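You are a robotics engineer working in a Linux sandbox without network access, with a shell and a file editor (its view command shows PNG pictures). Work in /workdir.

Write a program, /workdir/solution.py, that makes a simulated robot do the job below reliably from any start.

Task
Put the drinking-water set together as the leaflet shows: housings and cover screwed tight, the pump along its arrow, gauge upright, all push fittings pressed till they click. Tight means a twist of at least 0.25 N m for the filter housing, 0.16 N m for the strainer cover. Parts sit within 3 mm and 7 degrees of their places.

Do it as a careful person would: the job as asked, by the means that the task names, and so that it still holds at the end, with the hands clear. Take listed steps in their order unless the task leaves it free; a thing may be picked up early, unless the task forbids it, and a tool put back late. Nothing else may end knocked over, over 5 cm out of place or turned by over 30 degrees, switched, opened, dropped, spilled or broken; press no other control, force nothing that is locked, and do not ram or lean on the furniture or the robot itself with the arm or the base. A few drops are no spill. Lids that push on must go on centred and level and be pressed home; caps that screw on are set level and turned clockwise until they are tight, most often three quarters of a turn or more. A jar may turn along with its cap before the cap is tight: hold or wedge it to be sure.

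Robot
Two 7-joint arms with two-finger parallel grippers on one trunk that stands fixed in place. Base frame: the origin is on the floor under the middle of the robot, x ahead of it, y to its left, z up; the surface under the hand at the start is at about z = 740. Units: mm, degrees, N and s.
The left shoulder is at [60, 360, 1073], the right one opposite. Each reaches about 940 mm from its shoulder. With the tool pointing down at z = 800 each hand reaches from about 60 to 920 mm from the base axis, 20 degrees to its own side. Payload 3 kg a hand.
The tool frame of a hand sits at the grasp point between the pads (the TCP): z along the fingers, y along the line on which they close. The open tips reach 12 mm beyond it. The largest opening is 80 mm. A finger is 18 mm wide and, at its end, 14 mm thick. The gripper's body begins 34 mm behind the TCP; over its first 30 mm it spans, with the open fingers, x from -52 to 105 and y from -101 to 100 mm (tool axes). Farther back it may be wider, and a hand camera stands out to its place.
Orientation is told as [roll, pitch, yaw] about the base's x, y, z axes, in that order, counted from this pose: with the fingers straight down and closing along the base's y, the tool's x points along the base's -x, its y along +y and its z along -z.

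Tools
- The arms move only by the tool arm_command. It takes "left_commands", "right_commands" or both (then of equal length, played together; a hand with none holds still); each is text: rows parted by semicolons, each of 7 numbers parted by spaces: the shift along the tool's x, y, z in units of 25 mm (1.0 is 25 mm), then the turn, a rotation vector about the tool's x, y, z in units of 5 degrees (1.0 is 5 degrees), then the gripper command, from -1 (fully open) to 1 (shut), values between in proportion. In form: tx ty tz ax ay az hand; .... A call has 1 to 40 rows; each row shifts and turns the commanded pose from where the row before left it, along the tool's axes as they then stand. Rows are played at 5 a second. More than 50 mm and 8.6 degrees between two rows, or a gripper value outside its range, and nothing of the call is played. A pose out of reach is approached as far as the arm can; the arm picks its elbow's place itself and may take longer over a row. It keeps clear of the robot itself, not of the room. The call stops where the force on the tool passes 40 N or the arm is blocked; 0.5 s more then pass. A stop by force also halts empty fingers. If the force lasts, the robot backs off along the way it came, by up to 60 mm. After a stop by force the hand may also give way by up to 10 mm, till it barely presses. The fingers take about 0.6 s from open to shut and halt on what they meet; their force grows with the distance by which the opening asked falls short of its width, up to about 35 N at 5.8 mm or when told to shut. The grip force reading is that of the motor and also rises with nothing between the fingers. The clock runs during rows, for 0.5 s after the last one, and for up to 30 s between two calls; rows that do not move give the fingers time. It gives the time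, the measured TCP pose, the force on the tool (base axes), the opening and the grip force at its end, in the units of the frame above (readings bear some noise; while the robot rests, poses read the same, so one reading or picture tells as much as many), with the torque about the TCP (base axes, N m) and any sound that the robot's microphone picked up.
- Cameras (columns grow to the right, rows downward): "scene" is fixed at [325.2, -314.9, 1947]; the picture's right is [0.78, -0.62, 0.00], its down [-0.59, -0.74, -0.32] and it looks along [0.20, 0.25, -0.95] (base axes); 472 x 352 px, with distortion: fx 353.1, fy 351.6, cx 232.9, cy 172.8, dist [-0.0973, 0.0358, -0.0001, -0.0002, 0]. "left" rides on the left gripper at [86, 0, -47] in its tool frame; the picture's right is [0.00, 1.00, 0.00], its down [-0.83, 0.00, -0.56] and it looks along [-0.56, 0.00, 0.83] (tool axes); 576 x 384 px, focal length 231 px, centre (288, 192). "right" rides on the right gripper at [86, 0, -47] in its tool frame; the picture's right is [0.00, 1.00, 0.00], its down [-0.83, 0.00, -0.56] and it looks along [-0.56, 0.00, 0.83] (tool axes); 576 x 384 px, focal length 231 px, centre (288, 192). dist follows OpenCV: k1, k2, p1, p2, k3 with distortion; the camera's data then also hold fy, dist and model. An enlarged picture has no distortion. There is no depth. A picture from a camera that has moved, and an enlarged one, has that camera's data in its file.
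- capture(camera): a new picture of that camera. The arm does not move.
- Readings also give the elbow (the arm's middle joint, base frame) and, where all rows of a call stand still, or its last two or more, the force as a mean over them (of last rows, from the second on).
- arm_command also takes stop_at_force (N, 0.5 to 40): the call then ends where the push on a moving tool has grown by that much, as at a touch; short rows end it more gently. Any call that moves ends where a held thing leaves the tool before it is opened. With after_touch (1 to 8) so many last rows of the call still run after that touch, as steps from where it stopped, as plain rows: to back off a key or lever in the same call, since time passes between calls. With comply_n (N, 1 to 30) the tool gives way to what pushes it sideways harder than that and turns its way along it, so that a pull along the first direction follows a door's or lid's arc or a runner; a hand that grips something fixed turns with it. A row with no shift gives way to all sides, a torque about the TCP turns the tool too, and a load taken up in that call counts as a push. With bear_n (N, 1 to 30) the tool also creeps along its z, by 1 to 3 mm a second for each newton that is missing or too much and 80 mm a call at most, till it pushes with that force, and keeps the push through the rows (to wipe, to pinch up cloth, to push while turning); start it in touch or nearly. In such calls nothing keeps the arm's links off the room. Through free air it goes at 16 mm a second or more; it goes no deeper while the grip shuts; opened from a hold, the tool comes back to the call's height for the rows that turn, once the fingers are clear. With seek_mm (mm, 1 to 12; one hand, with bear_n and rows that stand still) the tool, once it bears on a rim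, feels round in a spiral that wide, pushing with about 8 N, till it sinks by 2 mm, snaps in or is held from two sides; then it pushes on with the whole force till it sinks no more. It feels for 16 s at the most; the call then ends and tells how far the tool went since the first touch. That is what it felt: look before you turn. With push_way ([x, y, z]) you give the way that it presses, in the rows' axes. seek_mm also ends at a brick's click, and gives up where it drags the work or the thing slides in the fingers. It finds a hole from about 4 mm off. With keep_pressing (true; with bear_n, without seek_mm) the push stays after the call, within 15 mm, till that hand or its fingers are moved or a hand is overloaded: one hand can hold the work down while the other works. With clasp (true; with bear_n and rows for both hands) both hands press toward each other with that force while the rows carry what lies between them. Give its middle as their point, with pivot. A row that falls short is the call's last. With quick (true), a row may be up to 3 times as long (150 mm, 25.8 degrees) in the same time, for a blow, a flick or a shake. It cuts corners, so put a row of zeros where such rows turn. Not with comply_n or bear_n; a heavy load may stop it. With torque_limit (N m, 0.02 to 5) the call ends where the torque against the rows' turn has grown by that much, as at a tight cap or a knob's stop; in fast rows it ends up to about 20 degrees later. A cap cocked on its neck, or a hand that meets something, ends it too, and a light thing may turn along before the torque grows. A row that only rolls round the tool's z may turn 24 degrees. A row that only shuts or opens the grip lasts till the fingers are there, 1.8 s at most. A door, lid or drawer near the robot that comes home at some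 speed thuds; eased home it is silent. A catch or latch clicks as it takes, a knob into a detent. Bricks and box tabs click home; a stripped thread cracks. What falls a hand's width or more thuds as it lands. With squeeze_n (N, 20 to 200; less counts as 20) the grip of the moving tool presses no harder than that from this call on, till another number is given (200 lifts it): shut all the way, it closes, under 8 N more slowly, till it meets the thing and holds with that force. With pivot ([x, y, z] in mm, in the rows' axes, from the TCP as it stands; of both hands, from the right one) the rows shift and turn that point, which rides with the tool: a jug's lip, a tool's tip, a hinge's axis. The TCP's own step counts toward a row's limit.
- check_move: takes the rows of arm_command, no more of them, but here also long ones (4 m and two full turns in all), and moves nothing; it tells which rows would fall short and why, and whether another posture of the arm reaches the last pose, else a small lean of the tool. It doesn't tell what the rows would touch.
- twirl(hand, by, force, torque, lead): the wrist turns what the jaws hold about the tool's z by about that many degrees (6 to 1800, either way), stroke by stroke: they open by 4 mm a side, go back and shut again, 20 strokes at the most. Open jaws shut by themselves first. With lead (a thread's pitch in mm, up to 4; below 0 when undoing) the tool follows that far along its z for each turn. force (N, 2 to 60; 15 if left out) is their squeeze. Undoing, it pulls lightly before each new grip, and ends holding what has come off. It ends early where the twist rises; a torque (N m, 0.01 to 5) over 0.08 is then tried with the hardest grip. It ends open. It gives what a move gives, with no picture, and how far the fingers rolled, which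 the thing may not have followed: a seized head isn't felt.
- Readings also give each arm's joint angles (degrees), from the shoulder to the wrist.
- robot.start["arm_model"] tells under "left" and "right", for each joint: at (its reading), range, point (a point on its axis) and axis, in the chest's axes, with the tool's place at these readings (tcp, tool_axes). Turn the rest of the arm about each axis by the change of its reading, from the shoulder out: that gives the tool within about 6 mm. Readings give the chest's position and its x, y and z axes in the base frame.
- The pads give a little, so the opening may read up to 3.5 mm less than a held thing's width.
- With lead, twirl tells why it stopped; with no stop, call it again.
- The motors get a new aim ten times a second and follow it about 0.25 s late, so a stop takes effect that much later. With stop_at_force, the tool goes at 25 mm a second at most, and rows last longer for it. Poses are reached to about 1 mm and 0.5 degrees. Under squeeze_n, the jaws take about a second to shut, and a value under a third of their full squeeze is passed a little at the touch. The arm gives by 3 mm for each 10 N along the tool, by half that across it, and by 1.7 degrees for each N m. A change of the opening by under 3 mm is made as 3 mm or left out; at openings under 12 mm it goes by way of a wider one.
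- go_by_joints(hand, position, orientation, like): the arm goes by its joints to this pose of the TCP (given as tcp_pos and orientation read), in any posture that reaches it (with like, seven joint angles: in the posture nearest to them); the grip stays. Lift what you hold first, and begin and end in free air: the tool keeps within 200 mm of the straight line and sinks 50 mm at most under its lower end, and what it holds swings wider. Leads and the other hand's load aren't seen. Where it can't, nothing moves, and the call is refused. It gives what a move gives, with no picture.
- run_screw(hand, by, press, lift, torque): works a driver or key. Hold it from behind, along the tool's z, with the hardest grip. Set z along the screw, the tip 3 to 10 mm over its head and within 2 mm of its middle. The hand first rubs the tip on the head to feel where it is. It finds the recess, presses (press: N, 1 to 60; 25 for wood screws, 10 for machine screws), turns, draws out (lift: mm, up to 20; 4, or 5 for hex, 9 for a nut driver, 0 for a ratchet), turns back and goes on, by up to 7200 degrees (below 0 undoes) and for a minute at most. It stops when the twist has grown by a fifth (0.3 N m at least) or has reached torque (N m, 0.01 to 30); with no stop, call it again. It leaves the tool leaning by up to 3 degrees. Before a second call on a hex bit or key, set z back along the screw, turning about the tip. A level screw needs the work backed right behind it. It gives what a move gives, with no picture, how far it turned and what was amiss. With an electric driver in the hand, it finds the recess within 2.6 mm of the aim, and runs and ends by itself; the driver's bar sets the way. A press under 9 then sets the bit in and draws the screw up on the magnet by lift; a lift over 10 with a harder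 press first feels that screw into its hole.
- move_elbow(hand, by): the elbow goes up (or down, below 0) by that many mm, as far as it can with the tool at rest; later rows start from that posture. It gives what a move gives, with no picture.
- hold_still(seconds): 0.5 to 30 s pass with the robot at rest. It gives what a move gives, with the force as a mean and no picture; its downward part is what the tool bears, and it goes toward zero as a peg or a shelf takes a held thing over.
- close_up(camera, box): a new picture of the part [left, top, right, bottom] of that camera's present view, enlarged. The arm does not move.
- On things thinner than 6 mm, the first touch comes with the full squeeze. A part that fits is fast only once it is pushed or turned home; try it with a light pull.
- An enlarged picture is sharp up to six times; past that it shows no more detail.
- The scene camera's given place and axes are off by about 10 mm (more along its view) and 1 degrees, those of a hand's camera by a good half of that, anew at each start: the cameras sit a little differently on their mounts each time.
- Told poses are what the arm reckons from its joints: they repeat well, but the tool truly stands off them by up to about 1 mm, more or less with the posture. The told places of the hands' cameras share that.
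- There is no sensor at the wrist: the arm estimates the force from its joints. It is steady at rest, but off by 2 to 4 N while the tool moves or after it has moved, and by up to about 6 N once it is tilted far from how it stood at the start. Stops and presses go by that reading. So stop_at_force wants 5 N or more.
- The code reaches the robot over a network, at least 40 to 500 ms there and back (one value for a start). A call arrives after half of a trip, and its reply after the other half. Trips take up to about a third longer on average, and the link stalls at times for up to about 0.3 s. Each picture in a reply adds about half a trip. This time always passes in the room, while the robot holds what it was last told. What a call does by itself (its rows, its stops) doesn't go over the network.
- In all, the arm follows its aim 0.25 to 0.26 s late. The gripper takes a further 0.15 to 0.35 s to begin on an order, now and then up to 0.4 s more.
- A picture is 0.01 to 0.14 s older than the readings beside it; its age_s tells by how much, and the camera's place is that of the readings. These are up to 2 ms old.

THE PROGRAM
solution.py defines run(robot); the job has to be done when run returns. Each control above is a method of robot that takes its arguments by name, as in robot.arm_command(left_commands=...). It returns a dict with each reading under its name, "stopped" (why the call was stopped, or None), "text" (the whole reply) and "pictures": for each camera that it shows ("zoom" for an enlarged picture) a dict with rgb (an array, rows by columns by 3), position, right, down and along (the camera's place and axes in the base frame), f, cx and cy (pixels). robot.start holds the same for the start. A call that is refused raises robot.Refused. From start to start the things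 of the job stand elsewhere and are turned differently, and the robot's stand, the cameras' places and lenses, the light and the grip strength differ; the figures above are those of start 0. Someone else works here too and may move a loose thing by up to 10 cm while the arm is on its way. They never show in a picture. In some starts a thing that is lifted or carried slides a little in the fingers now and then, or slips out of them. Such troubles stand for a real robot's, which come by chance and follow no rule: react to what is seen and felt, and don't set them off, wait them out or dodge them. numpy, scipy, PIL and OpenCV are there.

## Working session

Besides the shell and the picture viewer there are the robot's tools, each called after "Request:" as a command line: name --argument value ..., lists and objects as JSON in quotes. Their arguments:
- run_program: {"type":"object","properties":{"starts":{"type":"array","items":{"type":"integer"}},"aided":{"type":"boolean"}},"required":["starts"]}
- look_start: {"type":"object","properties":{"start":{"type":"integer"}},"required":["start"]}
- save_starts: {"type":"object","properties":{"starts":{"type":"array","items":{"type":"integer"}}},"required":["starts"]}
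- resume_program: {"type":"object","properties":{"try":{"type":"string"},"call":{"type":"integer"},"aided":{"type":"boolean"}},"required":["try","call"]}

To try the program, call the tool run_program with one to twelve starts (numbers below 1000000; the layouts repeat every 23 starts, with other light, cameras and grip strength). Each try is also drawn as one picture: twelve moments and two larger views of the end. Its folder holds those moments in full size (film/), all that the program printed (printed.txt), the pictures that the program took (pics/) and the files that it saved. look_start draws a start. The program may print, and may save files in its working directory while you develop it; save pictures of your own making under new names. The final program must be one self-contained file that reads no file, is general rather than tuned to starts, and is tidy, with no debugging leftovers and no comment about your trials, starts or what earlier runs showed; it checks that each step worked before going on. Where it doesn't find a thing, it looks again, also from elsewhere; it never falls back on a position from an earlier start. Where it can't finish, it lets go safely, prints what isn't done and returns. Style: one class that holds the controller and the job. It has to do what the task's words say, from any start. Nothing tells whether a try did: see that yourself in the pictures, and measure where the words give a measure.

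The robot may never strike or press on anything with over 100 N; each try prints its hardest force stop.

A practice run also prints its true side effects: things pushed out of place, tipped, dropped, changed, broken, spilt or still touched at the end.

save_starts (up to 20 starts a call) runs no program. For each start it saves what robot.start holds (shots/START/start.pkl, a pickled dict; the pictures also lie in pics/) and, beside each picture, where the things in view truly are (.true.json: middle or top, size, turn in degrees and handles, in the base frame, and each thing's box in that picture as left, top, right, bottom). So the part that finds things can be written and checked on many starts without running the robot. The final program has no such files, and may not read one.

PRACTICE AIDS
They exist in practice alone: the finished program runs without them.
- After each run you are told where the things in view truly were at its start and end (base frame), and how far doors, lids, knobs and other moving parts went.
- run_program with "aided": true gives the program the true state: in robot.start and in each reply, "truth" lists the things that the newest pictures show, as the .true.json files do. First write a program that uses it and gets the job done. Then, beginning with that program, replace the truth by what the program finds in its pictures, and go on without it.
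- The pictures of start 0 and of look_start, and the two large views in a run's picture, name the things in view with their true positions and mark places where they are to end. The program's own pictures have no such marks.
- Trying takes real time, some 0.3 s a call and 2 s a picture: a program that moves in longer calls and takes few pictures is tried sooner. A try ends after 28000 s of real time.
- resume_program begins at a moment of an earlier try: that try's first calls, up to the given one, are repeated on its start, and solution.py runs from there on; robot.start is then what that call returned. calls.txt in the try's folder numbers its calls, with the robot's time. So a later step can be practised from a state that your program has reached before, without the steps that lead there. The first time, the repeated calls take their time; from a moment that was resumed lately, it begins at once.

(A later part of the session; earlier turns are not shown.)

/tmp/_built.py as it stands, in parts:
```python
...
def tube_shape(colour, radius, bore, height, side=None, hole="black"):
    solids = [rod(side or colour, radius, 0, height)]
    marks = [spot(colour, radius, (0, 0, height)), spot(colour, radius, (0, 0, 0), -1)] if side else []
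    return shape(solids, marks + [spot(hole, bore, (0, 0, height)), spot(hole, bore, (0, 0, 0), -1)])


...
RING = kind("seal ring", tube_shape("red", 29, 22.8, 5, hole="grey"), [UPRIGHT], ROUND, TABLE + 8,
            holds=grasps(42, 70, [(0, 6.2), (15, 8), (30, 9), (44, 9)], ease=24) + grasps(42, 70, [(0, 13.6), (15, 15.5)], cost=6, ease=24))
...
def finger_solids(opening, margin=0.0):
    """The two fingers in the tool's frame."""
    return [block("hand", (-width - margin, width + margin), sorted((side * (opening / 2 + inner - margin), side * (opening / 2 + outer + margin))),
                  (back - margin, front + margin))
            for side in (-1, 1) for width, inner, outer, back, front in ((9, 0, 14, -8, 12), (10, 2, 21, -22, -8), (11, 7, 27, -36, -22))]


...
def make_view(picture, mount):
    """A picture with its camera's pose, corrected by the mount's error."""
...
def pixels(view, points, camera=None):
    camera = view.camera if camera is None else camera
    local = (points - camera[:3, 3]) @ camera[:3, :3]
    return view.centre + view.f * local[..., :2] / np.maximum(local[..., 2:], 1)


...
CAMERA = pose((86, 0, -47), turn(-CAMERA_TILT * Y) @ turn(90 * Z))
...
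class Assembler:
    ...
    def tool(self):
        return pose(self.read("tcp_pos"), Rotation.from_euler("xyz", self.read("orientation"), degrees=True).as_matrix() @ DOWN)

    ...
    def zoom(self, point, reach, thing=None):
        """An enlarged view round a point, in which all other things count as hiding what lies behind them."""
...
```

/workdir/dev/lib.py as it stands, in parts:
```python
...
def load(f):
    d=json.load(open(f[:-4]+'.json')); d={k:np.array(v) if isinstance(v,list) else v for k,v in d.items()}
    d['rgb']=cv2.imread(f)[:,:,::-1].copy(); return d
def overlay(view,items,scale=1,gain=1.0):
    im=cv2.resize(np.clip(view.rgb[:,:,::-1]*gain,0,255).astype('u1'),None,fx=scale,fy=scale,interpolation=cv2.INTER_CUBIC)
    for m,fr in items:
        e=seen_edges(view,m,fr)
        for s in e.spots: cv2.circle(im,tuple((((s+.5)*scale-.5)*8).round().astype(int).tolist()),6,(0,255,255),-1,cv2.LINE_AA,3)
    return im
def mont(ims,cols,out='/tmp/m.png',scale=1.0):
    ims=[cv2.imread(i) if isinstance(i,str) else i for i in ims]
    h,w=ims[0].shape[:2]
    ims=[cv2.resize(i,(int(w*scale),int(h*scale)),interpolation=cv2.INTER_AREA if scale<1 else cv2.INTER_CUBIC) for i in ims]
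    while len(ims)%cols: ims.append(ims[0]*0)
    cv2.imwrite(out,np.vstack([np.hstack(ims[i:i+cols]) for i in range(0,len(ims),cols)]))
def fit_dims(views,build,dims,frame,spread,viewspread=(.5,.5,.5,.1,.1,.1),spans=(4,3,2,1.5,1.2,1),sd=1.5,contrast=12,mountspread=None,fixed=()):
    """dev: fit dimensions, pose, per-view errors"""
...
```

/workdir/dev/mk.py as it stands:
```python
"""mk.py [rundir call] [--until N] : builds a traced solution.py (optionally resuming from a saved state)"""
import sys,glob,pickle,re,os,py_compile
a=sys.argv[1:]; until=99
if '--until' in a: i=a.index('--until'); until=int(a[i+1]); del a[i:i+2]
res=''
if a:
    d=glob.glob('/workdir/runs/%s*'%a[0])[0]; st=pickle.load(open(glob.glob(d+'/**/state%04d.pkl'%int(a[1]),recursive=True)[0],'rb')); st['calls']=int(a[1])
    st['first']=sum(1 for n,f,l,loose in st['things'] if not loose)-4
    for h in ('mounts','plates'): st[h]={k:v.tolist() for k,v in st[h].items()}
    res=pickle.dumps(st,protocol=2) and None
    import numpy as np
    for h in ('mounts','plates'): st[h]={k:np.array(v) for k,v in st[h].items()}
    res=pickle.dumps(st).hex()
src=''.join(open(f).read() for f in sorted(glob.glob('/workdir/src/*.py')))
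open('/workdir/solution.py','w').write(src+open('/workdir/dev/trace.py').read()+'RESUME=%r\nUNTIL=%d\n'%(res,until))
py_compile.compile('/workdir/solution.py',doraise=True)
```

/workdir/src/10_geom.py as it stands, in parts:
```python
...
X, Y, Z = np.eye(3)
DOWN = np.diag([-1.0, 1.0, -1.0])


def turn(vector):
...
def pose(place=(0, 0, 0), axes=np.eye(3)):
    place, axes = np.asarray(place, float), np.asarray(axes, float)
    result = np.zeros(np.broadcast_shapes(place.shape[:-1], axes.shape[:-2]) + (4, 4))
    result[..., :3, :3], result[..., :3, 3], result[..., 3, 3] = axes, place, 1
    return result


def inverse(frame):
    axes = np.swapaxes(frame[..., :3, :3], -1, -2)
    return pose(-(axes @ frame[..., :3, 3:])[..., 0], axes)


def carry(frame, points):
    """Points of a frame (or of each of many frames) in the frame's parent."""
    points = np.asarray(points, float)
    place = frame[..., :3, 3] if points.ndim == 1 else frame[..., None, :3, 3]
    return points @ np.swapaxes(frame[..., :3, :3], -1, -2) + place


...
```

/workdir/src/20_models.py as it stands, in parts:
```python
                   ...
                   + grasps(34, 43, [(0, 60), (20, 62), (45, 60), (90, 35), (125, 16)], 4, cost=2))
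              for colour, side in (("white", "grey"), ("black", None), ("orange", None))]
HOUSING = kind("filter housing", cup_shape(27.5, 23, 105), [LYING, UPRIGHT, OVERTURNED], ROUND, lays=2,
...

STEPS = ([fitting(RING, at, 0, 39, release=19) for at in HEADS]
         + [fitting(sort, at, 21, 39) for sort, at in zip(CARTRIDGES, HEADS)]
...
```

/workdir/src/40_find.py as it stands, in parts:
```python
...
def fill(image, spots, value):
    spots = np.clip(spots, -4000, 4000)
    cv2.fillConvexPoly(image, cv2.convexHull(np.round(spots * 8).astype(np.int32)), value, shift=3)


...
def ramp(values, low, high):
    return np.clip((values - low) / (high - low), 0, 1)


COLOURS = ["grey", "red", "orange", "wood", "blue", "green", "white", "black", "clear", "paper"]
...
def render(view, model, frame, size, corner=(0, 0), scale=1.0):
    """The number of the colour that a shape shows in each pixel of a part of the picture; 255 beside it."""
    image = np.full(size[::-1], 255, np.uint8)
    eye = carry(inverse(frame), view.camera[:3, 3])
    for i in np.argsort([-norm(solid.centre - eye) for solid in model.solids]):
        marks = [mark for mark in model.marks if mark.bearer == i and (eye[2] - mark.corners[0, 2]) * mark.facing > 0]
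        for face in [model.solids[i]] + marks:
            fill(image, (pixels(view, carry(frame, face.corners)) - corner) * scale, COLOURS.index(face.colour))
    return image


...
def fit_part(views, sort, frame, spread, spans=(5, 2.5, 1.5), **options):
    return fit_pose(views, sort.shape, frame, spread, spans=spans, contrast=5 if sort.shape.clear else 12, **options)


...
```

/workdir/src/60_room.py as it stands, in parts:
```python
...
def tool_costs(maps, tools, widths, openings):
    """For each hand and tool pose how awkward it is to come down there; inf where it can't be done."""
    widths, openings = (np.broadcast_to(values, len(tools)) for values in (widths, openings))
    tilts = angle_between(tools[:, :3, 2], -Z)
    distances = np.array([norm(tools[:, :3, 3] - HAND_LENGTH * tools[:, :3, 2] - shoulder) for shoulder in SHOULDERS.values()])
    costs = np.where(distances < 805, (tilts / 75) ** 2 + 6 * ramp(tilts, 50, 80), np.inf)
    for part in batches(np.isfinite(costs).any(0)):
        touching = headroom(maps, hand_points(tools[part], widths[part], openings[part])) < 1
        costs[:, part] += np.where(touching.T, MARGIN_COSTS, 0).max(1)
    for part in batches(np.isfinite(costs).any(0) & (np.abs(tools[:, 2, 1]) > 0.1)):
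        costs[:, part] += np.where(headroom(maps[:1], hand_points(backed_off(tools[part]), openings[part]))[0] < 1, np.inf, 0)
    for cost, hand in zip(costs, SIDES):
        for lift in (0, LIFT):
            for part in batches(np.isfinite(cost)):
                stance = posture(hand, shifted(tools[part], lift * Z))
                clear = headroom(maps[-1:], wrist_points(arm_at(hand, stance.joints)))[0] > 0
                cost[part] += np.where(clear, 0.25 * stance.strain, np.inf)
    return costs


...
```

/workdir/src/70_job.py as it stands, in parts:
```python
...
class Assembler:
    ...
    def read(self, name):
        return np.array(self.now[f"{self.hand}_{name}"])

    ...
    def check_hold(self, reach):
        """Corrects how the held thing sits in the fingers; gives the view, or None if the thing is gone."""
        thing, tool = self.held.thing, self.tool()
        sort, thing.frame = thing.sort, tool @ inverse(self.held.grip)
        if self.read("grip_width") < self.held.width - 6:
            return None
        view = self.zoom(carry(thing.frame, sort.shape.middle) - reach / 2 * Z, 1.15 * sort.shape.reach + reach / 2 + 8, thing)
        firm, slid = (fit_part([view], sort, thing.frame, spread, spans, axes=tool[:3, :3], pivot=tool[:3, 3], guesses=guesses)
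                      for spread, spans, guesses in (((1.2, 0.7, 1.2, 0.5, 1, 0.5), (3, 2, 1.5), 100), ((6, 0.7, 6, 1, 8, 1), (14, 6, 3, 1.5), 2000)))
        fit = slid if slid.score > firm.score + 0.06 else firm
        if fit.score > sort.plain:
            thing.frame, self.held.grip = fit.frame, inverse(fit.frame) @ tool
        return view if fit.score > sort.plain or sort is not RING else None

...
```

View /workdir/runs/028_start0/film.png

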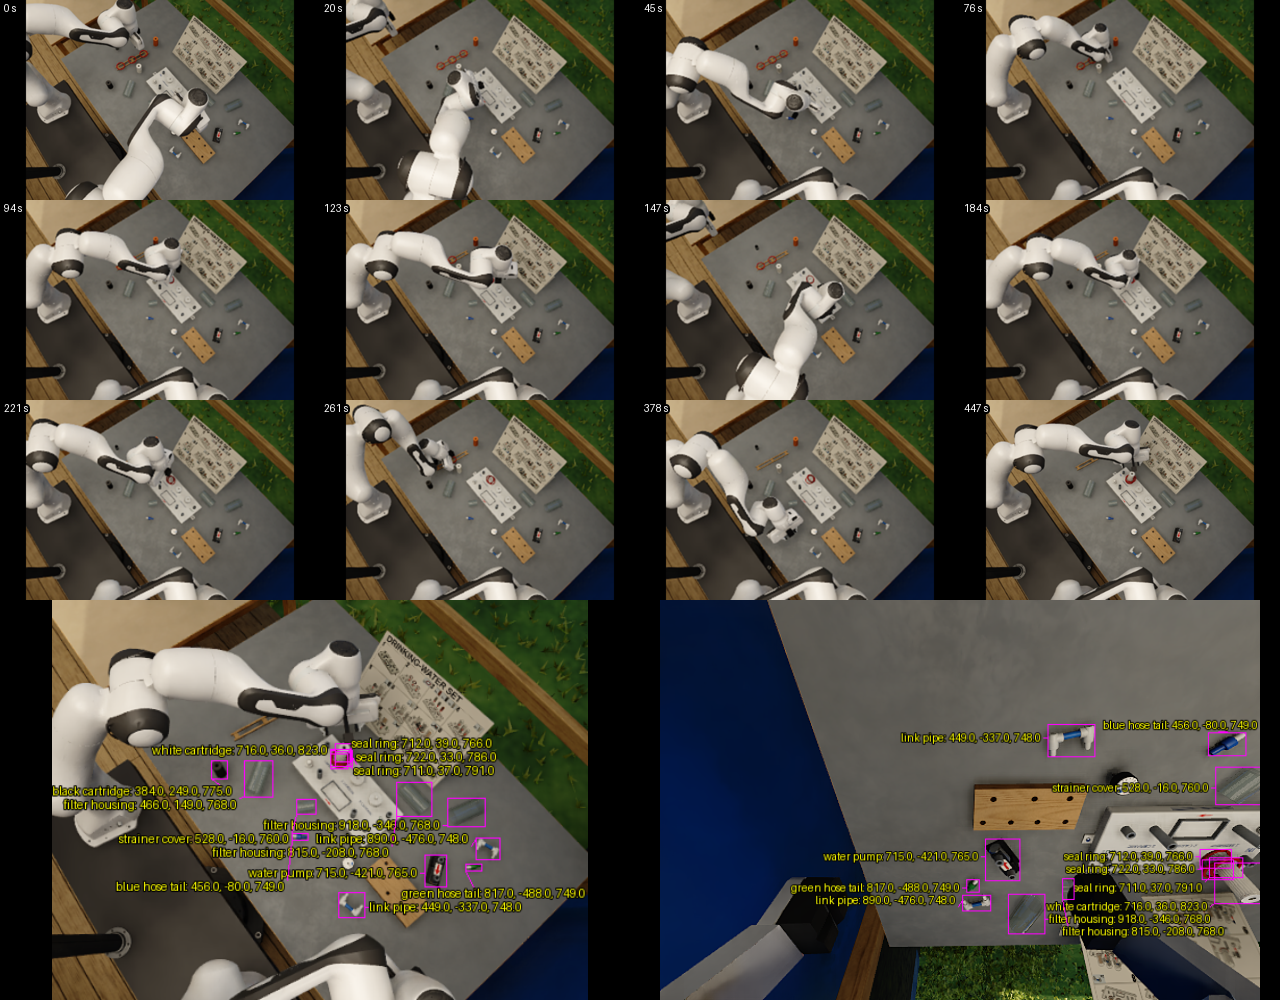

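```bash
cd /workdir && cat > dev/fm.py <<'EOF'
"""fm.py RUN picnumbers... : montage of the last (or all with 'a') fit overlays for those pictures"""
import sys,glob,cv2,numpy as np
d=glob.glob('/workdir/runs/%s*'%sys.argv[1])[0]; ims=[]
for a in sys.argv[2:]:
    n=int(a.split('.')[0].rstrip('a')); fs=sorted(glob.glob(d+'/f%03d_*.jpg'%n),key=lambda f:int(f.split('_')[-1][:-4]))
    for f in (fs if a.endswith('a') else [fs[int(a.split('.')[1])]] if '.' in a else fs[:1]):
        im=cv2.resize(cv2.imread(f),(576,384)); cv2.putText(im,f.split('/')[-1][:-4],(5,18),0,.6,(255,255,255),2); ims.append(im)
c=min(len(ims),2 if len(ims)<=4 else 3)
while len(ims)%c: ims.append(ims[0]*0)
m=np.vstack([np.hstack(ims[i:i+c]) for i in range(0,len(ims),c)])
if c==3: m=cv2.resize(m,None,fx=.8,fy=.8,interpolation=cv2.INTER_AREA)
cv2.imwrite('/tmp/m.png',m)
EOF
python3 dev/fm.py 028 16 17a 56a 61.0 61.2 63 60; ls runs/028_start0/pics | head -8
```

```text
000_left.json
000_left.png
000_right.json
000_right.png
000_scene.json
000_scene.png
003_right.json
003_right.png
```

View /tmp/m.png

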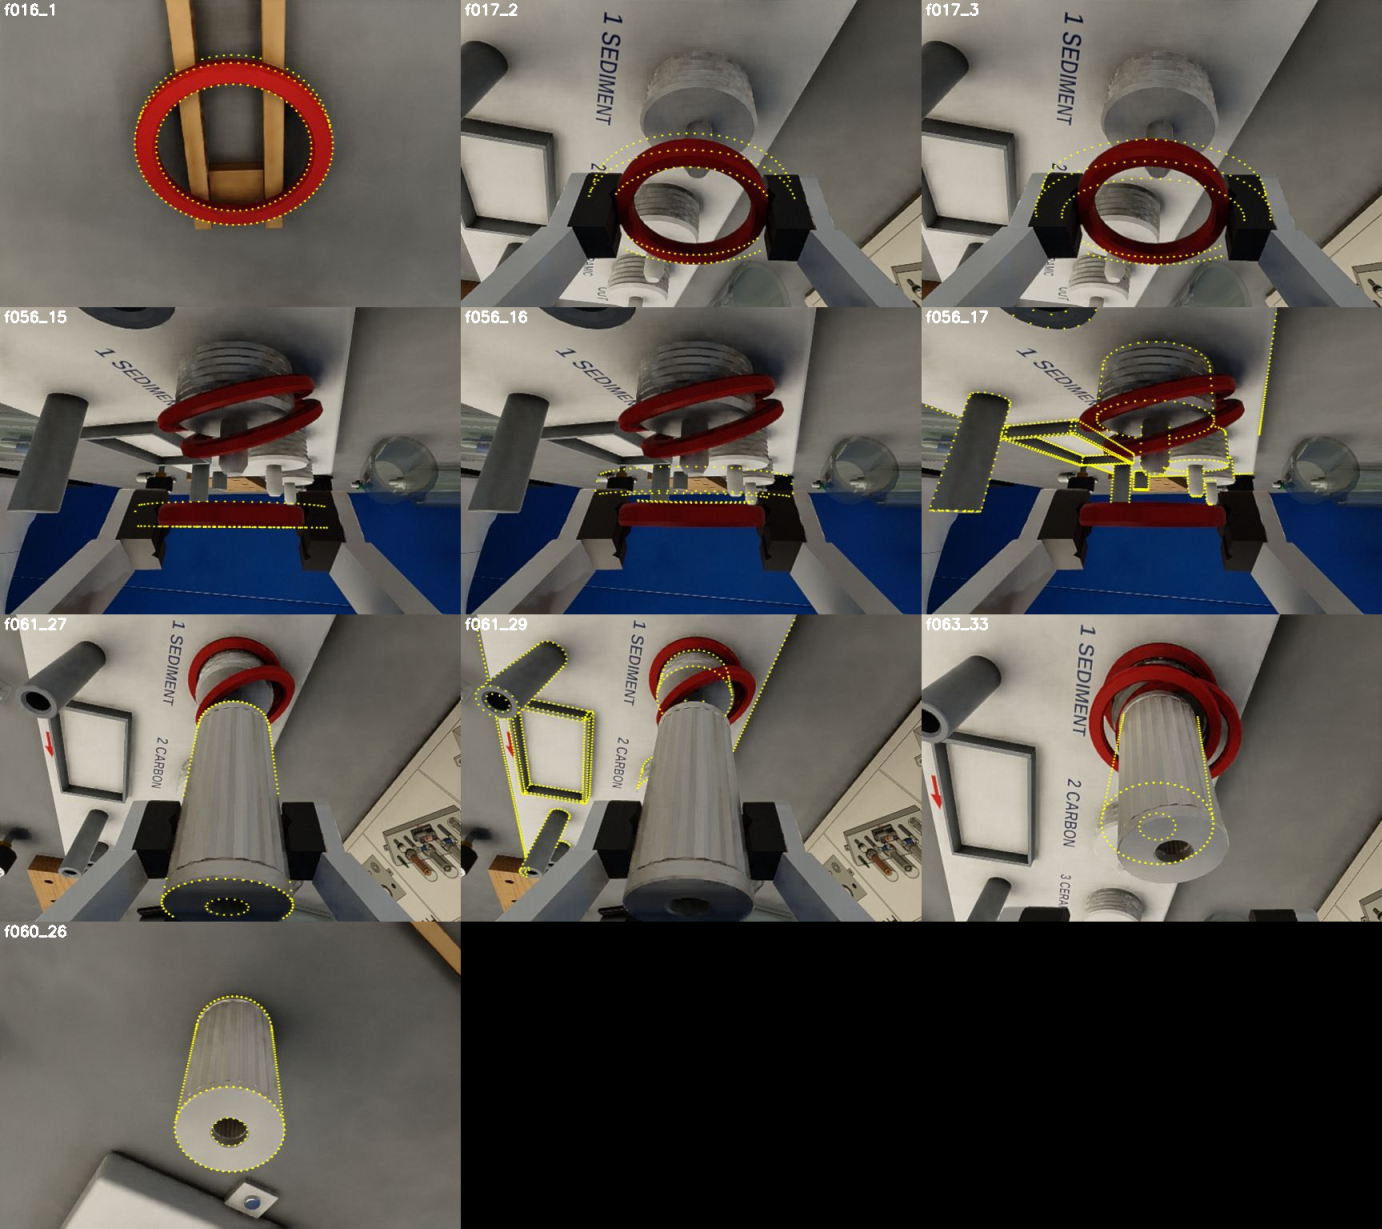

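```bash
cd /workdir && ls runs/028_start0/pics | grep zoom.png | head -12; sed -n 36,48p runs/028_start0/calls.txt; cat > /tmp/q1.py <<'EOF'
import sys; sys.path.insert(0,'/workdir/dev')
from lib import *
D='/workdir/runs/028_start0/'
st=pickle.load(open(D+'state0032.pkl','rb'))
fs=sorted(glob.glob(D+'pics/*zoom.png'))
ims=[]
for f in (fs[1],fs[4]):
    v=make_view(load(f),st['mounts']['left']); tool=v.told@inverse(CAMERA); v.blockers=[(finger_solids(42,1.5),tool)]
    fr=tool@inverse(RING.holds[0].frame)
    def build(d):
        m=tube_shape("red",29,22.8,5,hole="grey"); m.clear=True
        m.points=m.points*(d.sx/29,d.sy/29,1); m.solids=[]; return m
    m,f2=fit_dims([v],build,dict(sx=29,sy=21),fr,(2,.5,1,.1,.1,.01),viewspread=(.01,)*6,sd=3,spans=(4,3,2,1.5,1))
    print((inverse(fr)@f2)[:3,3]); ims.append(overlay(v,[(m,f2)]))
mont(ims,2)
EOF
python3 /tmp/q1.py
```

```text
044_zoom.png
056_zoom.png
061_zoom.png
109_zoom.png
125_zoom.png
129_zoom.png
140_zoom.png
184_zoom.png
196_zoom.png
207_zoom.png
211_zoom.png
221_zoom.png
36 74.4 s arm_command
37 76.5 s arm_command
38 77.3 s arm_command
39 78.2 s arm_command
40 79.7 s arm_command
41 80.9 s arm_command
42 82.2 s arm_command
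43 84.8 s go_by_joints
44 86.6 s arm_command
45 86.8 s close_up
46 88.1 s arm_command
47 89.2 s go_by_joints
48 90.5 s arm_command
sx=29.55(0.20), sy=22.05(0.15)
pose [711.95  34.1  811.23] [ -0.28  -0.19 -75.34] mount [-0. -0.  0.  0. -0. -0.] view rms [0. 0. 0. 0. 0. 0.] score 0.3387799419221448
[0.19 0.7  0.27]
sx=29.59(0.20), sy=21.99(0.15)
pose [712.17  35.78 810.76] [ -0.04   0.01 -75.13] mount [-0. -0.  0.  0. -0. -0.] view rms [0. 0. 0. 0. 0. 0.] score 0.34494057407832
[0.26 0.69 0.63]
```

View /tmp/m.png

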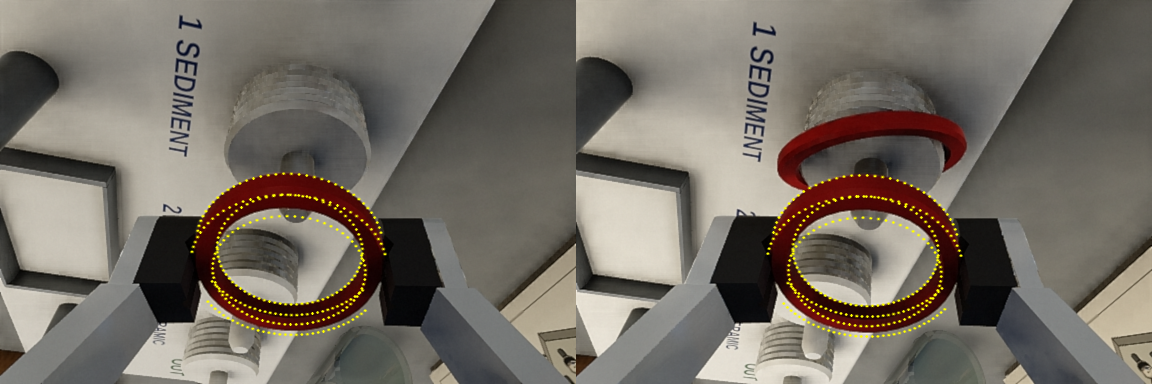

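```bash
cd /workdir && python3 - <<'EOF'
import re
def sub(f,a,b,n=1):
    s=open(f).read(); assert a in s,(f,a); open(f,'w').write(s.replace(a,b,n))
sub('src/10_geom.py','''def inverse(frame):
    axes = np.swapaxes(frame[..., :3, :3], -1, -2)
    return pose(-(axes @ frame[..., :3, 3:])[..., 0], axes)


''','')
sub('src/10_geom.py','''DOWN = np.diag([-1.0, 1.0, -1.0])
''','''DOWN = np.diag([-1.0, 1.0, -1.0])
inverse = np.linalg.inv
''')
sub('src/70_job.py','''        firm, slid = (fit_part([view], sort, thing.frame, spread,''','''        squash = np.diag([1, 0.76 if sort is RING else 1, 1, 1])
        firm, slid = (fit_part([view], sort, thing.frame @ squash, spread,''')
sub('src/70_job.py','''            thing.frame, self.held.grip = fit.frame, inverse(fit.frame) @ tool
''','''            thing.frame = fit.frame @ inverse(squash)
            self.held.grip = inverse(thing.frame) @ tool
''')
sub('src/20_models.py','release=19','release=16')
sub('src/20_models.py','("white", "grey")','("white", "pale")')
sub('src/40_find.py','''            fill(image, (pixels(view, carry(frame, face.corners)) - corner) * scale, COLOURS.index(face.colour))''','''            colour = face.colour.replace("pale", "grey" if abs(frame[2, 2]) > 0.5 else "white")
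            fill(image, (pixels(view, carry(frame, face.corners)) - corner) * scale, COLOURS.index(colour))''')
sub('src/60_room.py','(tilts / 75) ** 2 + 6 * ramp(tilts, 50, 80), np.inf)','(tilts / 75) ** 2 + 6 * ramp(tilts, 50, 80) + np.maximum(-tools[:, 2, 0], 0), np.inf)')
EOF
cat > dev/ed.py <<'EOF'
def sub(f,a,b,n=1):
    import glob
    f=glob.glob('/workdir/src/%s*'%f)[0]; s=open(f).read(); assert a in s,(f,a); open(f,'w').write(s.replace(a,b,n))
EOF
python3 dev/mk.py 028 32 --until 9; sed -n 28,34p runs/028_start0/calls.txt
```

```text
28 45.3 s capture
29 50.3 s go_by_joints
30 50.4 s capture
31 52.5 s go_by_joints
32 52.7 s capture
33 70.0 s arm_command
34 73.1 s go_by_joints
```

Request:
resume_program --try "028_start0" --call 32

```text
start 0: the program ran to its end; ended at 755 s after 379 calls; force stops 0; side effects: none; picture: runs/029_start0/film.png
truly, at the start (base frame, mm): seal ring middle [522.0, 329.0, 750.0], turned -96.0 degrees; white cartridge middle [604.0, 225.0, 775.0], turned -85.0 degrees; seal ring middle [612.0, 319.0, 750.0], turned -96.0 degrees; black cartridge middle [384.0, 249.0, 775.0], turned -12.0 degrees; seal ring middle [701.0, 309.0, 750.0], turned -96.0 degrees; orange cartridge middle [819.0, 322.0, 775.0], turned -74.0 degrees; strainer mesh middle [583.0, 463.0, 757.0], turned 6.0 degrees; filter housing middle [918.0, -346.0, 768.0], turned 166.0 degrees; filter housing middle [815.0, -208.0, 768.0], turned -89.0 degrees; filter housing middle [466.0, 149.0, 768.0], turned 35.0 degrees; strainer cover middle [528.0, -16.0, 760.0], turned -29.0 degrees; water pump middle [715.0, -421.0, 765.0], turned -146.0 degrees; link pipe middle [449.0, -337.0, 748.0], turned -78.0 degrees; blue hose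 tail middle [456.0, -80.0, 749.0], turned 45.0 degrees; link pipe middle [890.0, -476.0, 748.0], turned 110.0 degrees; green hose tail middle [817.0, -488.0, 749.0], turned 60.0 degrees
truly, at the end (base frame, mm): seal ring middle [711.0, -50.0, 766.0], turned 133.0 degrees; white cartridge middle [713.0, 38.0, 819.0], turned -103.0 degrees; seal ring middle [711.0, -138.0, 766.0], turned -107.0 degrees; black cartridge middle [713.0, -50.0, 819.0], turned -140.0 degrees; seal ring middle [712.0, 39.0, 766.0], turned -161.0 degrees; orange cartridge middle [712.0, -139.0, 819.0], turned -160.0 degrees; strainer mesh middle [583.0, 463.0, 757.0], turned 6.0 degrees; filter housing middle [712.0, -138.0, 822.0], turned -66.0 degrees; filter housing middle [712.0, -50.0, 821.0], turned -69.0 degrees; filter housing middle [712.0, 38.0, 821.0], turned 73.0 degrees; strainer cover middle [528.0, -16.0, 760.0], turned -29.0 degrees; water pump middle [715.0, -421.0, 765.0], turned -146.0 degrees; link pipe middle [449.0, -337.0, 748.0], turned -78.0 degrees; blue hose tail middle [456.0, -80.0, 749.0], turned 45.0 degrees; link pipe middle [890.0, -476.0, 748.0], turned 110.0 degrees; green hose tail middle [817.0, -488.0, 749.0], turned 60.0 degrees
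2  1.1] F [-0.5  0.7  1.6]
  < bring False
  > bring t=612 c=351 filter housing right 48h>42l mode 28 cost 1.9 last True from [354.5 166.3 767.5] ax[ 87. -50.   0.] yaw-27 to [ 712.1 -138.   779. ] ax[  0.  -0. 100.] yaw105
      fit pic32  score 0.42 n589 [-0.9 -3.9  1.6 -0.  -0.  -0.7]
      fit pic32  score 0.35 n587 [-4.4 -1.1 -0.6  0.1  0.1 -0.9]
      . arm_command {'squeeze_n': 200} c=363 tcp [427.7 119.  769. ] F [-0.5 -0.3  2.5] w 55.5 heard None rolled None STOP None
    < take True [354.  162.9 769.1] ax[ 86. -51.   0.] yaw-74 w 55.5
    fit pic33  score 0.46 n515 [-0.1  0.1  0.3 -0.1  0.8  0.1]
    fit pic33  score 0.46 n525 [ 0.2  0.2  1.4 -0.1  0.6 -0.2]
    fit pic33 plate score 0.49 n282 [ 0.2 -0.5  0.4  0.  -0.  -0.1]
      . arm_command {'stop_at_force': 7} c=374 tcp [ 712.1 -138.9  865.1] F [-1.2  1.   1.2] w 55.5 heard None rolled None STOP stopped in row 9 (right hand): the force on the tool changed by as much as was asked; the commanded pose now lies on the row's line, as far along as the tool got
    < lower True off [-0.4 -0.1 -0.3] F [-1.2  1.   1.2]
    < is_seated True [ 0.2 -0.5  9.4]
  < bring True
  > screw t=652 c=377 
    fit pic34 plate score 0.57 n690 [-0.1  0.1  0.3 -0.  -0.  -0.1]
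    . twirl {'by': 200.0, 'force': 30, 'torque': 0.5, 'lead': 3.0} c=388 tcp [ 712.  -138.2  865.4] F [-0.2  0.5 -0.3] w 70.0 heard None rolled 200.0 STOP None
    . twirl {'by': 200.0, 'force': 30, 'torque': 0.5, 'lead': 3.0} c=392 tcp [ 711.8 -138.3  863.5] F [0.3 1.9 0.4] w 70.8 heard None rolled 200.0 STOP None
    . twirl {'by': 200.0, 'force': 30, 'torque': 0.5, 'lead': 3.0} c=396 tcp [ 711.8 -138.   862.2] F [-0.5  1.4  0.7] w 71.0 heard None rolled 200.0 STOP None
    . twirl {'by': 200.0, 'force': 30, 'torque': 0.5, 'lead': 3.0} c=399 tcp [ 711.5 -137.6  860.5] F [-0.3  0.9  0.6] w 70.5 heard None rolled 200.0 STOP None
    . twirl {'by': 200.0, 'force': 30, 'torque': 0.5, 'lead': 3.0} c=403 tcp [ 712.2 -138.2  859.2] F [-0.5  1.1  0.8] w 69.6 heard None rolled 200.0 STOP None
    . twirl {'by': 200.0, 'force': 30, 'torque': 0.5, 'lead': 3.0} c=409 tcp [ 711.7 -138.7  858.7] F [-0.3  0.9  0.1] w 71.0 heard None rolled 64.0 STOP the twist at the wrist rose to the torque asked for
  < screw True
< mount True
filter housing: in place
strainer mesh: in place
strainer cover: in place
pump: in place
link pipe: in place
link pipe: in place
blue hose tail: in place
green hose tail: in place
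gauge: in place
the set is together
cpu 20 calls 411
```

```bash
cd /workdir/runs/029_start0 && cut -c1-200 printed.txt | grep -v "twirl {'by.*STOP None" | head -190
```

```text
> mount t=53 c=32 0 seal ring
  > bring t=53 c=32 seal ring left 0>0 mode 0 cost 2.3 last True from [701.4 309.4 747.6] ax[  0.   0. 100.] yaw6 to [712.3  38.  780.1] ax[  0.  -0. 100.] yaw-75
      fit pic1  score 0.80 n199 [ 0.1 -0.1 -0.2  0.  -0.1  0. ]
      . arm_command {'squeeze_n': 200} c=44 tcp [701.2 308.9 753.2] F [-0.4  1.8 -1.1] w 42.4 heard None rolled None STOP None
    < take True [701.4 309.4 747.3] ax[ -0.  -0. 100.] yaw6 w 42.4
    fit pic2  score 0.43 n179 [-1.4  0.7 -0.1 -0.2  1.  -0.1]
    fit pic2  score 0.49 n174 [-6.4 -0.   5.1 -0.6  3.5 -0.2]
    fit pic2 plate score 0.59 n353 [-0.5 -0.9  0.3  0.   0.  -0. ]
    < lower True off [ 0.9 -0.4 -2. ] F [0.3 1.5 0.2]
      fit pic3  score 0.69 n107 [ 0.6  2.1 -0.5 -0.1 -0.3  0. ]
    < is_seated True [ 0.2  1.1 -0.3]
  < bring True
< mount True
seal ring: in place
> mount t=88 c=57 1 seal ring
  > bring t=88 c=57 seal ring left 15h>15h mode 3 cost 2.5 last True from [522.6 329.4 747.8] ax[ -0.  -0. 100.] yaw19 to [712.2 -50.  780.1] ax[  0.  -0. 100.] yaw30
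      fit pic4  score 0.84 n198 [-0.3  0.3 -0.5  0.  -0.  -0. ]
      . arm_command {'squeeze_n': 200} c=70 tcp [522.1 330.  755.2] F [ 0.5  1.3 -0.7] w 42.1 heard None rolled None STOP None
    < take True [522.3 329.6 747.3] ax[ -0.  -0. 100.] yaw19 w 42.1
    fit pic5  score 0.37 n174 [-1.1  0.2  1.   0.  -0.5  0. ]
    fit pic5  score 0.48 n177 [-5.  -0.1  4.8  0.3  0.9  0.2]
    > replan_held t=110 c=75 grip off [ 3.9 -0.1  5.8] [-0.3 -0.9 -0.2]
    < replan_held True
    fit pic6  score 0.50 n178 [ 0.3  0.2 -0.2  0.  -0.1  0. ]
    fit pic6  score 0.57 n176 [ 1.8  0.3 -1.9  0.2 -3.6  0.4]
    fit pic6 plate score 0.57 n315 [-0.4 -0.3  0.8 -0.  -0.   0. ]
    < lower True off [ 1.5  0.9 -0. ] F [0.3 4.7 3.9]
      fit pic7  score 0.74 n113 [-0.3 -0.2 -0.9 -0.6  0.8  0. ]
    < is_seated True [-0.7 -0.5 -0.2]
  < bring True
< mount True
seal ring: in place
> mount t=124 c=87 2 seal ring
  > bring t=124 c=87 seal ring left 30h>30h mode 5 cost 4.8 last True from [612.  319.4 747.9] ax[  0.   0. 100.] yaw-8 to [ 712.1 -138.   780. ] ax[  0.  -0. 100.] yaw-0
      fit pic8  score 0.83 n192 [-0.5 -0.2 -0.6  0.   0.1 -0. ]
      . arm_command {'squeeze_n': 200} c=97 tcp [611.3 319.2 756.6] F [ 1.   3.5 -1.9] w 40.4 heard None rolled None STOP None
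    < take True [611.5 319.2 747.3] ax[  0.   0. 100.] yaw-8 w 40.4
    fit pic9  score 0.37 n168 [-1.5  0.4  1.4 -0.1 -0.8 -0. ]
    fit pic9  score 0.62 n164 [-5.1 -0.4  5.8  0.4 -9.9 -1.6]
    > replan_held t=146 c=102 grip off [ 0.  -0.5  8.1] [-0.4  9.9  1.6]
    < replan_held True
    fit pic10  score 0.67 n162 [ 0.2 -0.2 -0.4  0.1  0.1 -0.2]
    fit pic10  score 0.68 n162 [ 0.2 -0.1 -0.5  0.2  0.4 -0.3]
    fit pic10 plate score 0.76 n119 [-0.3  0.1  0.5 -0.  -0.  -0.1]
      . arm_command {'stop_at_force': 7} c=108 tcp [ 711.8 -137.9  796.6] F [-0.1  1.  -1.2] w 55.9 heard None rolled None STOP stopped in row 17 (left hand): the force on the tool changed by as much 
    < lower True off [-0.3  0.4  0.4] F [-0.1  1.  -1.2]
      fit pic11  score 0.84 n127 [-1.3 -0.2 -0.9 -0.3 -0.3  0. ]
    < is_seated True [-1.6 -0.1 -0.4]
  < bring True
< mount True
seal ring: in place
> mount t=159 c=112 3 white cartridge
  > bring t=159 c=112 white cartridge left 0>0 mode 1 cost 0.2 last True from [604.2 226.1 740.9] ax[  0.  -0. 100.] yaw3 to [712.3  38.  785.1] ax[  0.  -0. 100.] yaw105
      fit pic12  score 0.81 n245 [ 0.  -0.8 -1.2 -0.3 -0.2 -0. ]
      . arm_command {'squeeze_n': 20} c=122 tcp [604.3 225.7 794.8] F [0.6 0.6 0.3] w 34.0 heard None rolled None STOP None
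    < take True [604.3 225.1 739.7] ax[ -0.   0. 100.] yaw3 w 34.0
    fit pic13  score 0.59 n188 [-0.1 -0.3 -0.3  0.  -0.1  0. ]
    fit pic13  score 0.63 n188 [-1.3 -0.5 -0.  -0.2  1.3  0. ]
    fit pic13 plate score 0.55 n577 [-0.5 -0.6  0.3  0.  -0.   0.1]
    < lower True off [0.4 0.3 0.1] F [0.2 0.5 4.4]
      fit pic14  score 0.66 n191 [ 0.8  0.1 -1.  -0.5 -0.2  0. ]
    < is_seated True [ 0.4 -0.8 -0.7]
  < bring True
< mount True
white cartridge: in place
> mount t=189 c=135 4 black cartridge
  > bring t=189 c=135 black cartridge left 15h>15h mode 3 cost 0.7 last True from [384.6 250.1 740.4] ax[ -0.  -0. 100.] yaw8 to [712.2 -50.  785.1] ax[  0.  -0. 100.] yaw30
      fit pic15  score 0.73 n166 [ 0.4 -0.5 -1.2 -0.  -0.2 -0. ]
      . arm_command {'squeeze_n': 20} c=147 tcp [384.8 249.4 795. ] F [ 0.9  0.7 -1.1] w 33.4 heard None rolled None STOP None
    < take True [385.1 249.5 739.2] ax[ -0.   0. 100.] yaw8 w 33.4
    fit pic16  score 0.63 n123 [ 0.1 -0.3 -0.1 -0.1 -0.1 -0. ]
    fit pic16  score 0.63 n123 [ 0.1 -0.3 -0.1 -0.2 -0.1 -0. ]
    fit pic16 plate score 0.57 n525 [-0.4 -0.2  0.8  0.  -0.   0. ]
      . arm_command {'stop_at_force': 7} c=155 tcp [712.4 -50.  838.7] F [ 0.3  0.8 -0.2] w 33.4 heard None rolled None STOP stopped in row 15 (left hand): the force on the tool changed by as much as 
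    < lower True off [ 0.1  0.3 -1.9] F [ 0.3  0.8 -0.2]
      fit pic17  score 0.78 n138 [-0.4 -0.4 -2.1 -0.4  0.4  0. ]
    < is_seated True [-1.  -0.8 -1.3]
  < bring True
< mount True
black cartridge: in place
> mount t=223 c=159 5 orange cartridge
  > bring t=223 c=159 orange cartridge left 15h>15h mode 3 cost 0.9 last True from [819.1 322.8 740.4] ax[ -0.  -0. 100.] yaw11 to [ 712.1 -138.   785. ] ax[  0.  -0. 100.] yaw-30
      fit pic18  score 0.80 n166 [-1.2 -1.1 -1.4 -0.3  0.2 -0.1]
      . arm_command {'squeeze_n': 20} c=169 tcp [817.8 322.5 794.1] F [ 0.4  2.9 -1.7] w 33.4 heard None rolled None STOP None
    < take True [817.8 321.5 738.9] ax[  0.   0. 100.] yaw11 w 33.4
    fit pic19  score 0.72 n121 [ 0.4 -0.1  0.1 -0.1 -0.4 -0. ]
    fit pic19  score 0.72 n121 [ 0.4 -0.1  0.1 -0.1 -0.5 -0. ]
    fit pic19 plate score 0.58 n382 [-0.3 -0.2  0.6  0.  -0.  -0. ]
      . arm_command {'stop_at_force': 7} c=178 tcp [ 712.3 -138.6  837.9] F [-0.4 -0.5 -0.3] w 33.4 heard None rolled None STOP stopped in row 15 (left hand): the force on the tool changed by as much 
    < lower True off [-0.3 -0.4 -1.9] F [-0.4 -0.5 -0.3]
      fit pic20  score 0.80 n138 [-0.8 -0.1 -1.6  0.3  0.4 -0. ]
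    < is_seated True [-1.4 -0.1 -1. ]
  < bring True
< mount True
orange cartridge: in place
> mount t=253 c=182 6 filter housing
  > bring t=253 c=182 filter housing left 48h>42l mode 4 cost 2.4 last True from [509.4 180.7 768.2] ax[-82. -58.   0.] yaw-149 to [712.3  38.  779.1] ax[  0.  -0. 100.] yaw-105
      fit pic21  score 0.46 n594 [-0.  -1.4  0.6 -0.   0.  -0.4]
      fit pic21  score 0.36 n597 [ 1.8 -0.2  0.5  0.1 -0.1 -0.5]
      . arm_command {'squeeze_n': 200} c=195 tcp [438.9 129.6 768.8] F [ 0.8  0.9 -1.6] w 54.6 heard None rolled None STOP None
    < take True [509.6 178.9 768.7] ax[-82. -57.   0.] yaw-145 w 54.6
    fit pic22  score 0.50 n486 [-0.4  0.1  0.4  0.2  1.  -0.2]
    fit pic22  score 0.45 n500 [ 1.9 -0.1  1.5 -0.3 -1.1  0.3]
    fit pic22 plate score 0.58 n340 [-0.3 -0.   0.3 -0.  -0.  -0. ]
      . arm_command {'stop_at_force': 7} c=208 tcp [712.3  38.7 864. ] F [-1.   0.9  0.5] w 54.6 heard None rolled None STOP stopped in row 9 (left hand): the force on the tool changed by as much as w
    < lower True off [-0.  -0.1 -0.7] F [-1.   0.9  0.5]
    < is_seated True [-0.3 -0.   9.3]
  < bring True
  > screw t=297 c=211 
    fit pic23 plate score 0.57 n675 [-0.2 -0.1 -0.  -0.  -0.   0.1]
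    . twirl {'by': 200.0, 'force': 30, 'torque': 0.5, 'lead': 3.0} c=246 tcp [712.8  37.7 858.1] F [-0.7  1.  -0.1] w 70.6 heard None rolled 86.0 STOP the twist at the wrist rose to the torque asked f
  < screw True
< mount True
filter housing: in place
> mount t=400 c=247 7 filter housing
  > bring t=400 c=247 filter housing right 48h>42l mode 28 cost 3.6 last True from [ 969.6 -357.6  767.8] ax[-96.  27.  -0.] yaw-16 to [712.2 -50.  779.1] ax[  0.  -0. 100.] yaw120
      fit pic24  score 0.27 n591 [-2.8 -2.2 -1.1 -0.  -0.1  0.3]
      fit pic24  score 0.36 n597 [-2.4 -2.1  1.4  0.   0.1 -0.2]
    < take False [ 866.3 -330.7  769. ] ax[ 96. -28.   0.] yaw-25 w 80.0
  < bring False
  > bring t=411 c=252 filter housing right 0>0 mode 32 cost 8.6 last False from [ 814.2 -259.7  767.3] ax[ -0. 100.   0.] yaw87 to [446.2  14.5 767.5] ax[-50.  87.   0.] yaw120
      fit pic25  score 0.46 n579 [ 0.8 -0.7  2.4 -0.3  0.   0.6]
      fit pic25  score 0.36 n572 [ 0.3 -0.4  0.4  0.1 -0.   0.2]
      . arm_command {'squeeze_n': 200} c=262 tcp [ 814.5 -208.2  769.5] F [-0.2  0.9  1.2] w 54.3 heard None rolled None STOP None
    < take True [ 815.6 -260.4  770. ] ax[ -1. 100.  -0.] yaw-92 w 54.3
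    fit pic26  score 0.39 n433 [ 0.2  0.1  0.   0.   0.1 -0. ]
    fit pic26  score 0.42 n432 [ 0.3 -0.1 -0.5 -0.  -0.1 -0.3]
      . arm_command {'stop_at_force': 7} c=271 tcp [420.6  59.8 769.7] F [-0.6  1.5  1.7] w 54.3 heard None rolled None STOP stopped in row 11 (right hand): the force on the tool changed by as much as
    < lower True off [ 0.4 -0.2  2.4] F [-0.6  1.5  1.7]
  < bring False
  > bring t=445 c=274 filter housing right 48h>42l mode 28 cost 2.0 last True from [446.2  14.5 767.5] ax[-50.  87.   0.] yaw120 to [712.2 -50.  779.1] ax[  0.  -0. 100.] yaw120
      fit pic27  score 0.40 n589 [-2.6 -0.3  1.8 -0.1 -0.   0.1]
      fit pic27  score 0.30 n597 [-2.4 -0.6  0.5  0.2  0.1  0.2]
      . arm_command {'squeeze_n': 200} c=282 tcp [400.3  88.4 768.8] F [-1.3  2.3  2. ] w 55.5 heard None rolled None STOP None
    < take True [443.8  14.3 769.4] ax[-50.  86.  -0.] yaw-60 w 55.5
    fit pic28  score 0.43 n517 [-0.3  0.2  1.  -0.   0.4  0. ]
    fit pic28  score 0.44 n525 [-0.5  0.2  1.8 -0.1  0.8 -0.1]
    fit pic28 plate score 0.53 n192 [ 0.8 -0.3 -0.2 -0.  -0.   0. ]
      . arm_command {'stop_at_force': 7} c=294 tcp [712.4 -50.9 865.4] F [-3.2 -2.2  2.4] w 55.5 heard None rolled None STOP stopped in row 9 (right hand): the force on the tool changed by as much as 
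    < lower True off [-0.9 -0.2  0.1] F [-3.2 -2.2  2.4]
    < is_seated True [ 0.8 -0.3  8.8]
  < bring True
  > screw t=480 c=297 
    fit pic29 plate score 0.66 n591 [-0.2  0.6 -0.1 -0.  -0.  -0. ]
    . twirl {'by': 200.0, 'force': 30, 'torque': 0.5, 'lead': 3.0} c=330 tcp [711.7 -49.9 858.1] F [-0.6  0.5  1. ] w 69.6 heard None rolled 86.0 STOP the twist at the wrist rose to the torque asked f
  < screw True
< mount True
filter housing: in place
> mount t=581 c=331 8 filter housing
  > bring t=581 c=331 filter housing right 25h>25h mode 45 cost 10.0 last False from [ 866.3 -330.7  769. ] ax[ 96. -28.   0.] yaw-25 to [354.5 166.3 767.5] ax[ 87. -50.   0.] yaw-27
      fit pic30  score 0.30 n572 [ 0.  -0.7  0.6  0.   0.   0.6]
      fit pic30  score 0.28 n583 [-2.2 -0.1  0.6  0.1  0.2  0.6]
      . arm_command {'squeeze_n': 200} c=339 tcp [ 890.3 -337.9  775.7] F [-1.1  1.5  1.1] w 54.3 heard None rolled None STOP None
    < take True [ 866.2 -331.9  769.6] ax[ 96. -27.  -0.] yaw-106 w 54.3
    fit pic31  score 0.35 n513 [-0.   0.2  0.8  0.1  0.2 -0.3]
    fit pic31  score 0.37 n502 [-0.2 -0.9  1.  -0.1  0.4  0.8]
      . arm_command {'stop_at_force': 7} c=348 tcp [375.8 154.4 775.4] F [-0.5  0.7  1.6] w 54.3 heard None rolled None STOP stopped in row 12 (right hand): the force on the tool changed by as much as
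    < lower True off [-0.1  0.2  1.1] F [-0.5  0.7  1.6]
  < bring False
  > bring t=612 c=351 filter housing right 48h>42l mode 28 cost 1.9 last True from [354.5 166.3 767.5] ax[ 87. -50.   0.] yaw-27 to [ 712.1 -138.   779. ] ax[  0.  -0. 100.] yaw105
      fit pic32  score 0.42 n589 [-0.9 -3.9  1.6 -0.  -0.  -0.7]
      fit pic32  score 0.35 n587 [-4.4 -1.1 -0.6  0.1  0.1 -0.9]
      . arm_command {'squeeze_n': 200} c=363 tcp [427.7 119.  769. ] F [-0.5 -0.3  2.5] w 55.5 heard None rolled None STOP None
    < take True [354.  162.9 769.1] ax[ 86. -51.   0.] yaw-74 w 55.5
    fit pic33  score 0.46 n515 [-0.1  0.1  0.3 -0.1  0.8  0.1]
    fit pic33  score 0.46 n525 [ 0.2  0.2  1.4 -0.1  0.6 -0.2]
    fit pic33 plate score 0.49 n282 [ 0.2 -0.5  0.4  0.  -0.  -0.1]
      . arm_command {'stop_at_force': 7} c=374 tcp [ 712.1 -138.9  865.1] F [-1.2  1.   1.2] w 55.5 heard None rolled None STOP stopped in row 9 (right hand): the force on the tool changed by as much 
    < lower True off [-0.4 -0.1 -0.3] F [-1.2  1.   1.2]
    < is_seated True [ 0.2 -0.5  9.4]
  < bring True
  > screw t=652 c=377 
    fit pic34 plate score 0.57 n690 [-0.1  0.1  0.3 -0.  -0.  -0.1]
    . twirl {'by': 200.0, 'force': 30, 'torque': 0.5, 'lead': 3.0} c=409 tcp [ 711.7 -138.7  858.7] F [-0.3  0.9  0.1] w 71.0 heard None rolled 64.0 STOP the twist at the wrist rose to the torque aske
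  < screw True
< mount True
filter housing: in place
strainer mesh: in place
strainer cover: in place
pump: in place
link pipe: in place
link pipe: in place
blue hose tail: in place
green hose tail: in place
gauge: in place
the set is together
cpu 20 calls 411
```

```bash
cd /workdir && python3 dev/fm.py 029 2.0 2.1 9.0 9.1 22.0 22.2 30.0 30.1 29
```

```text
(no output)
```

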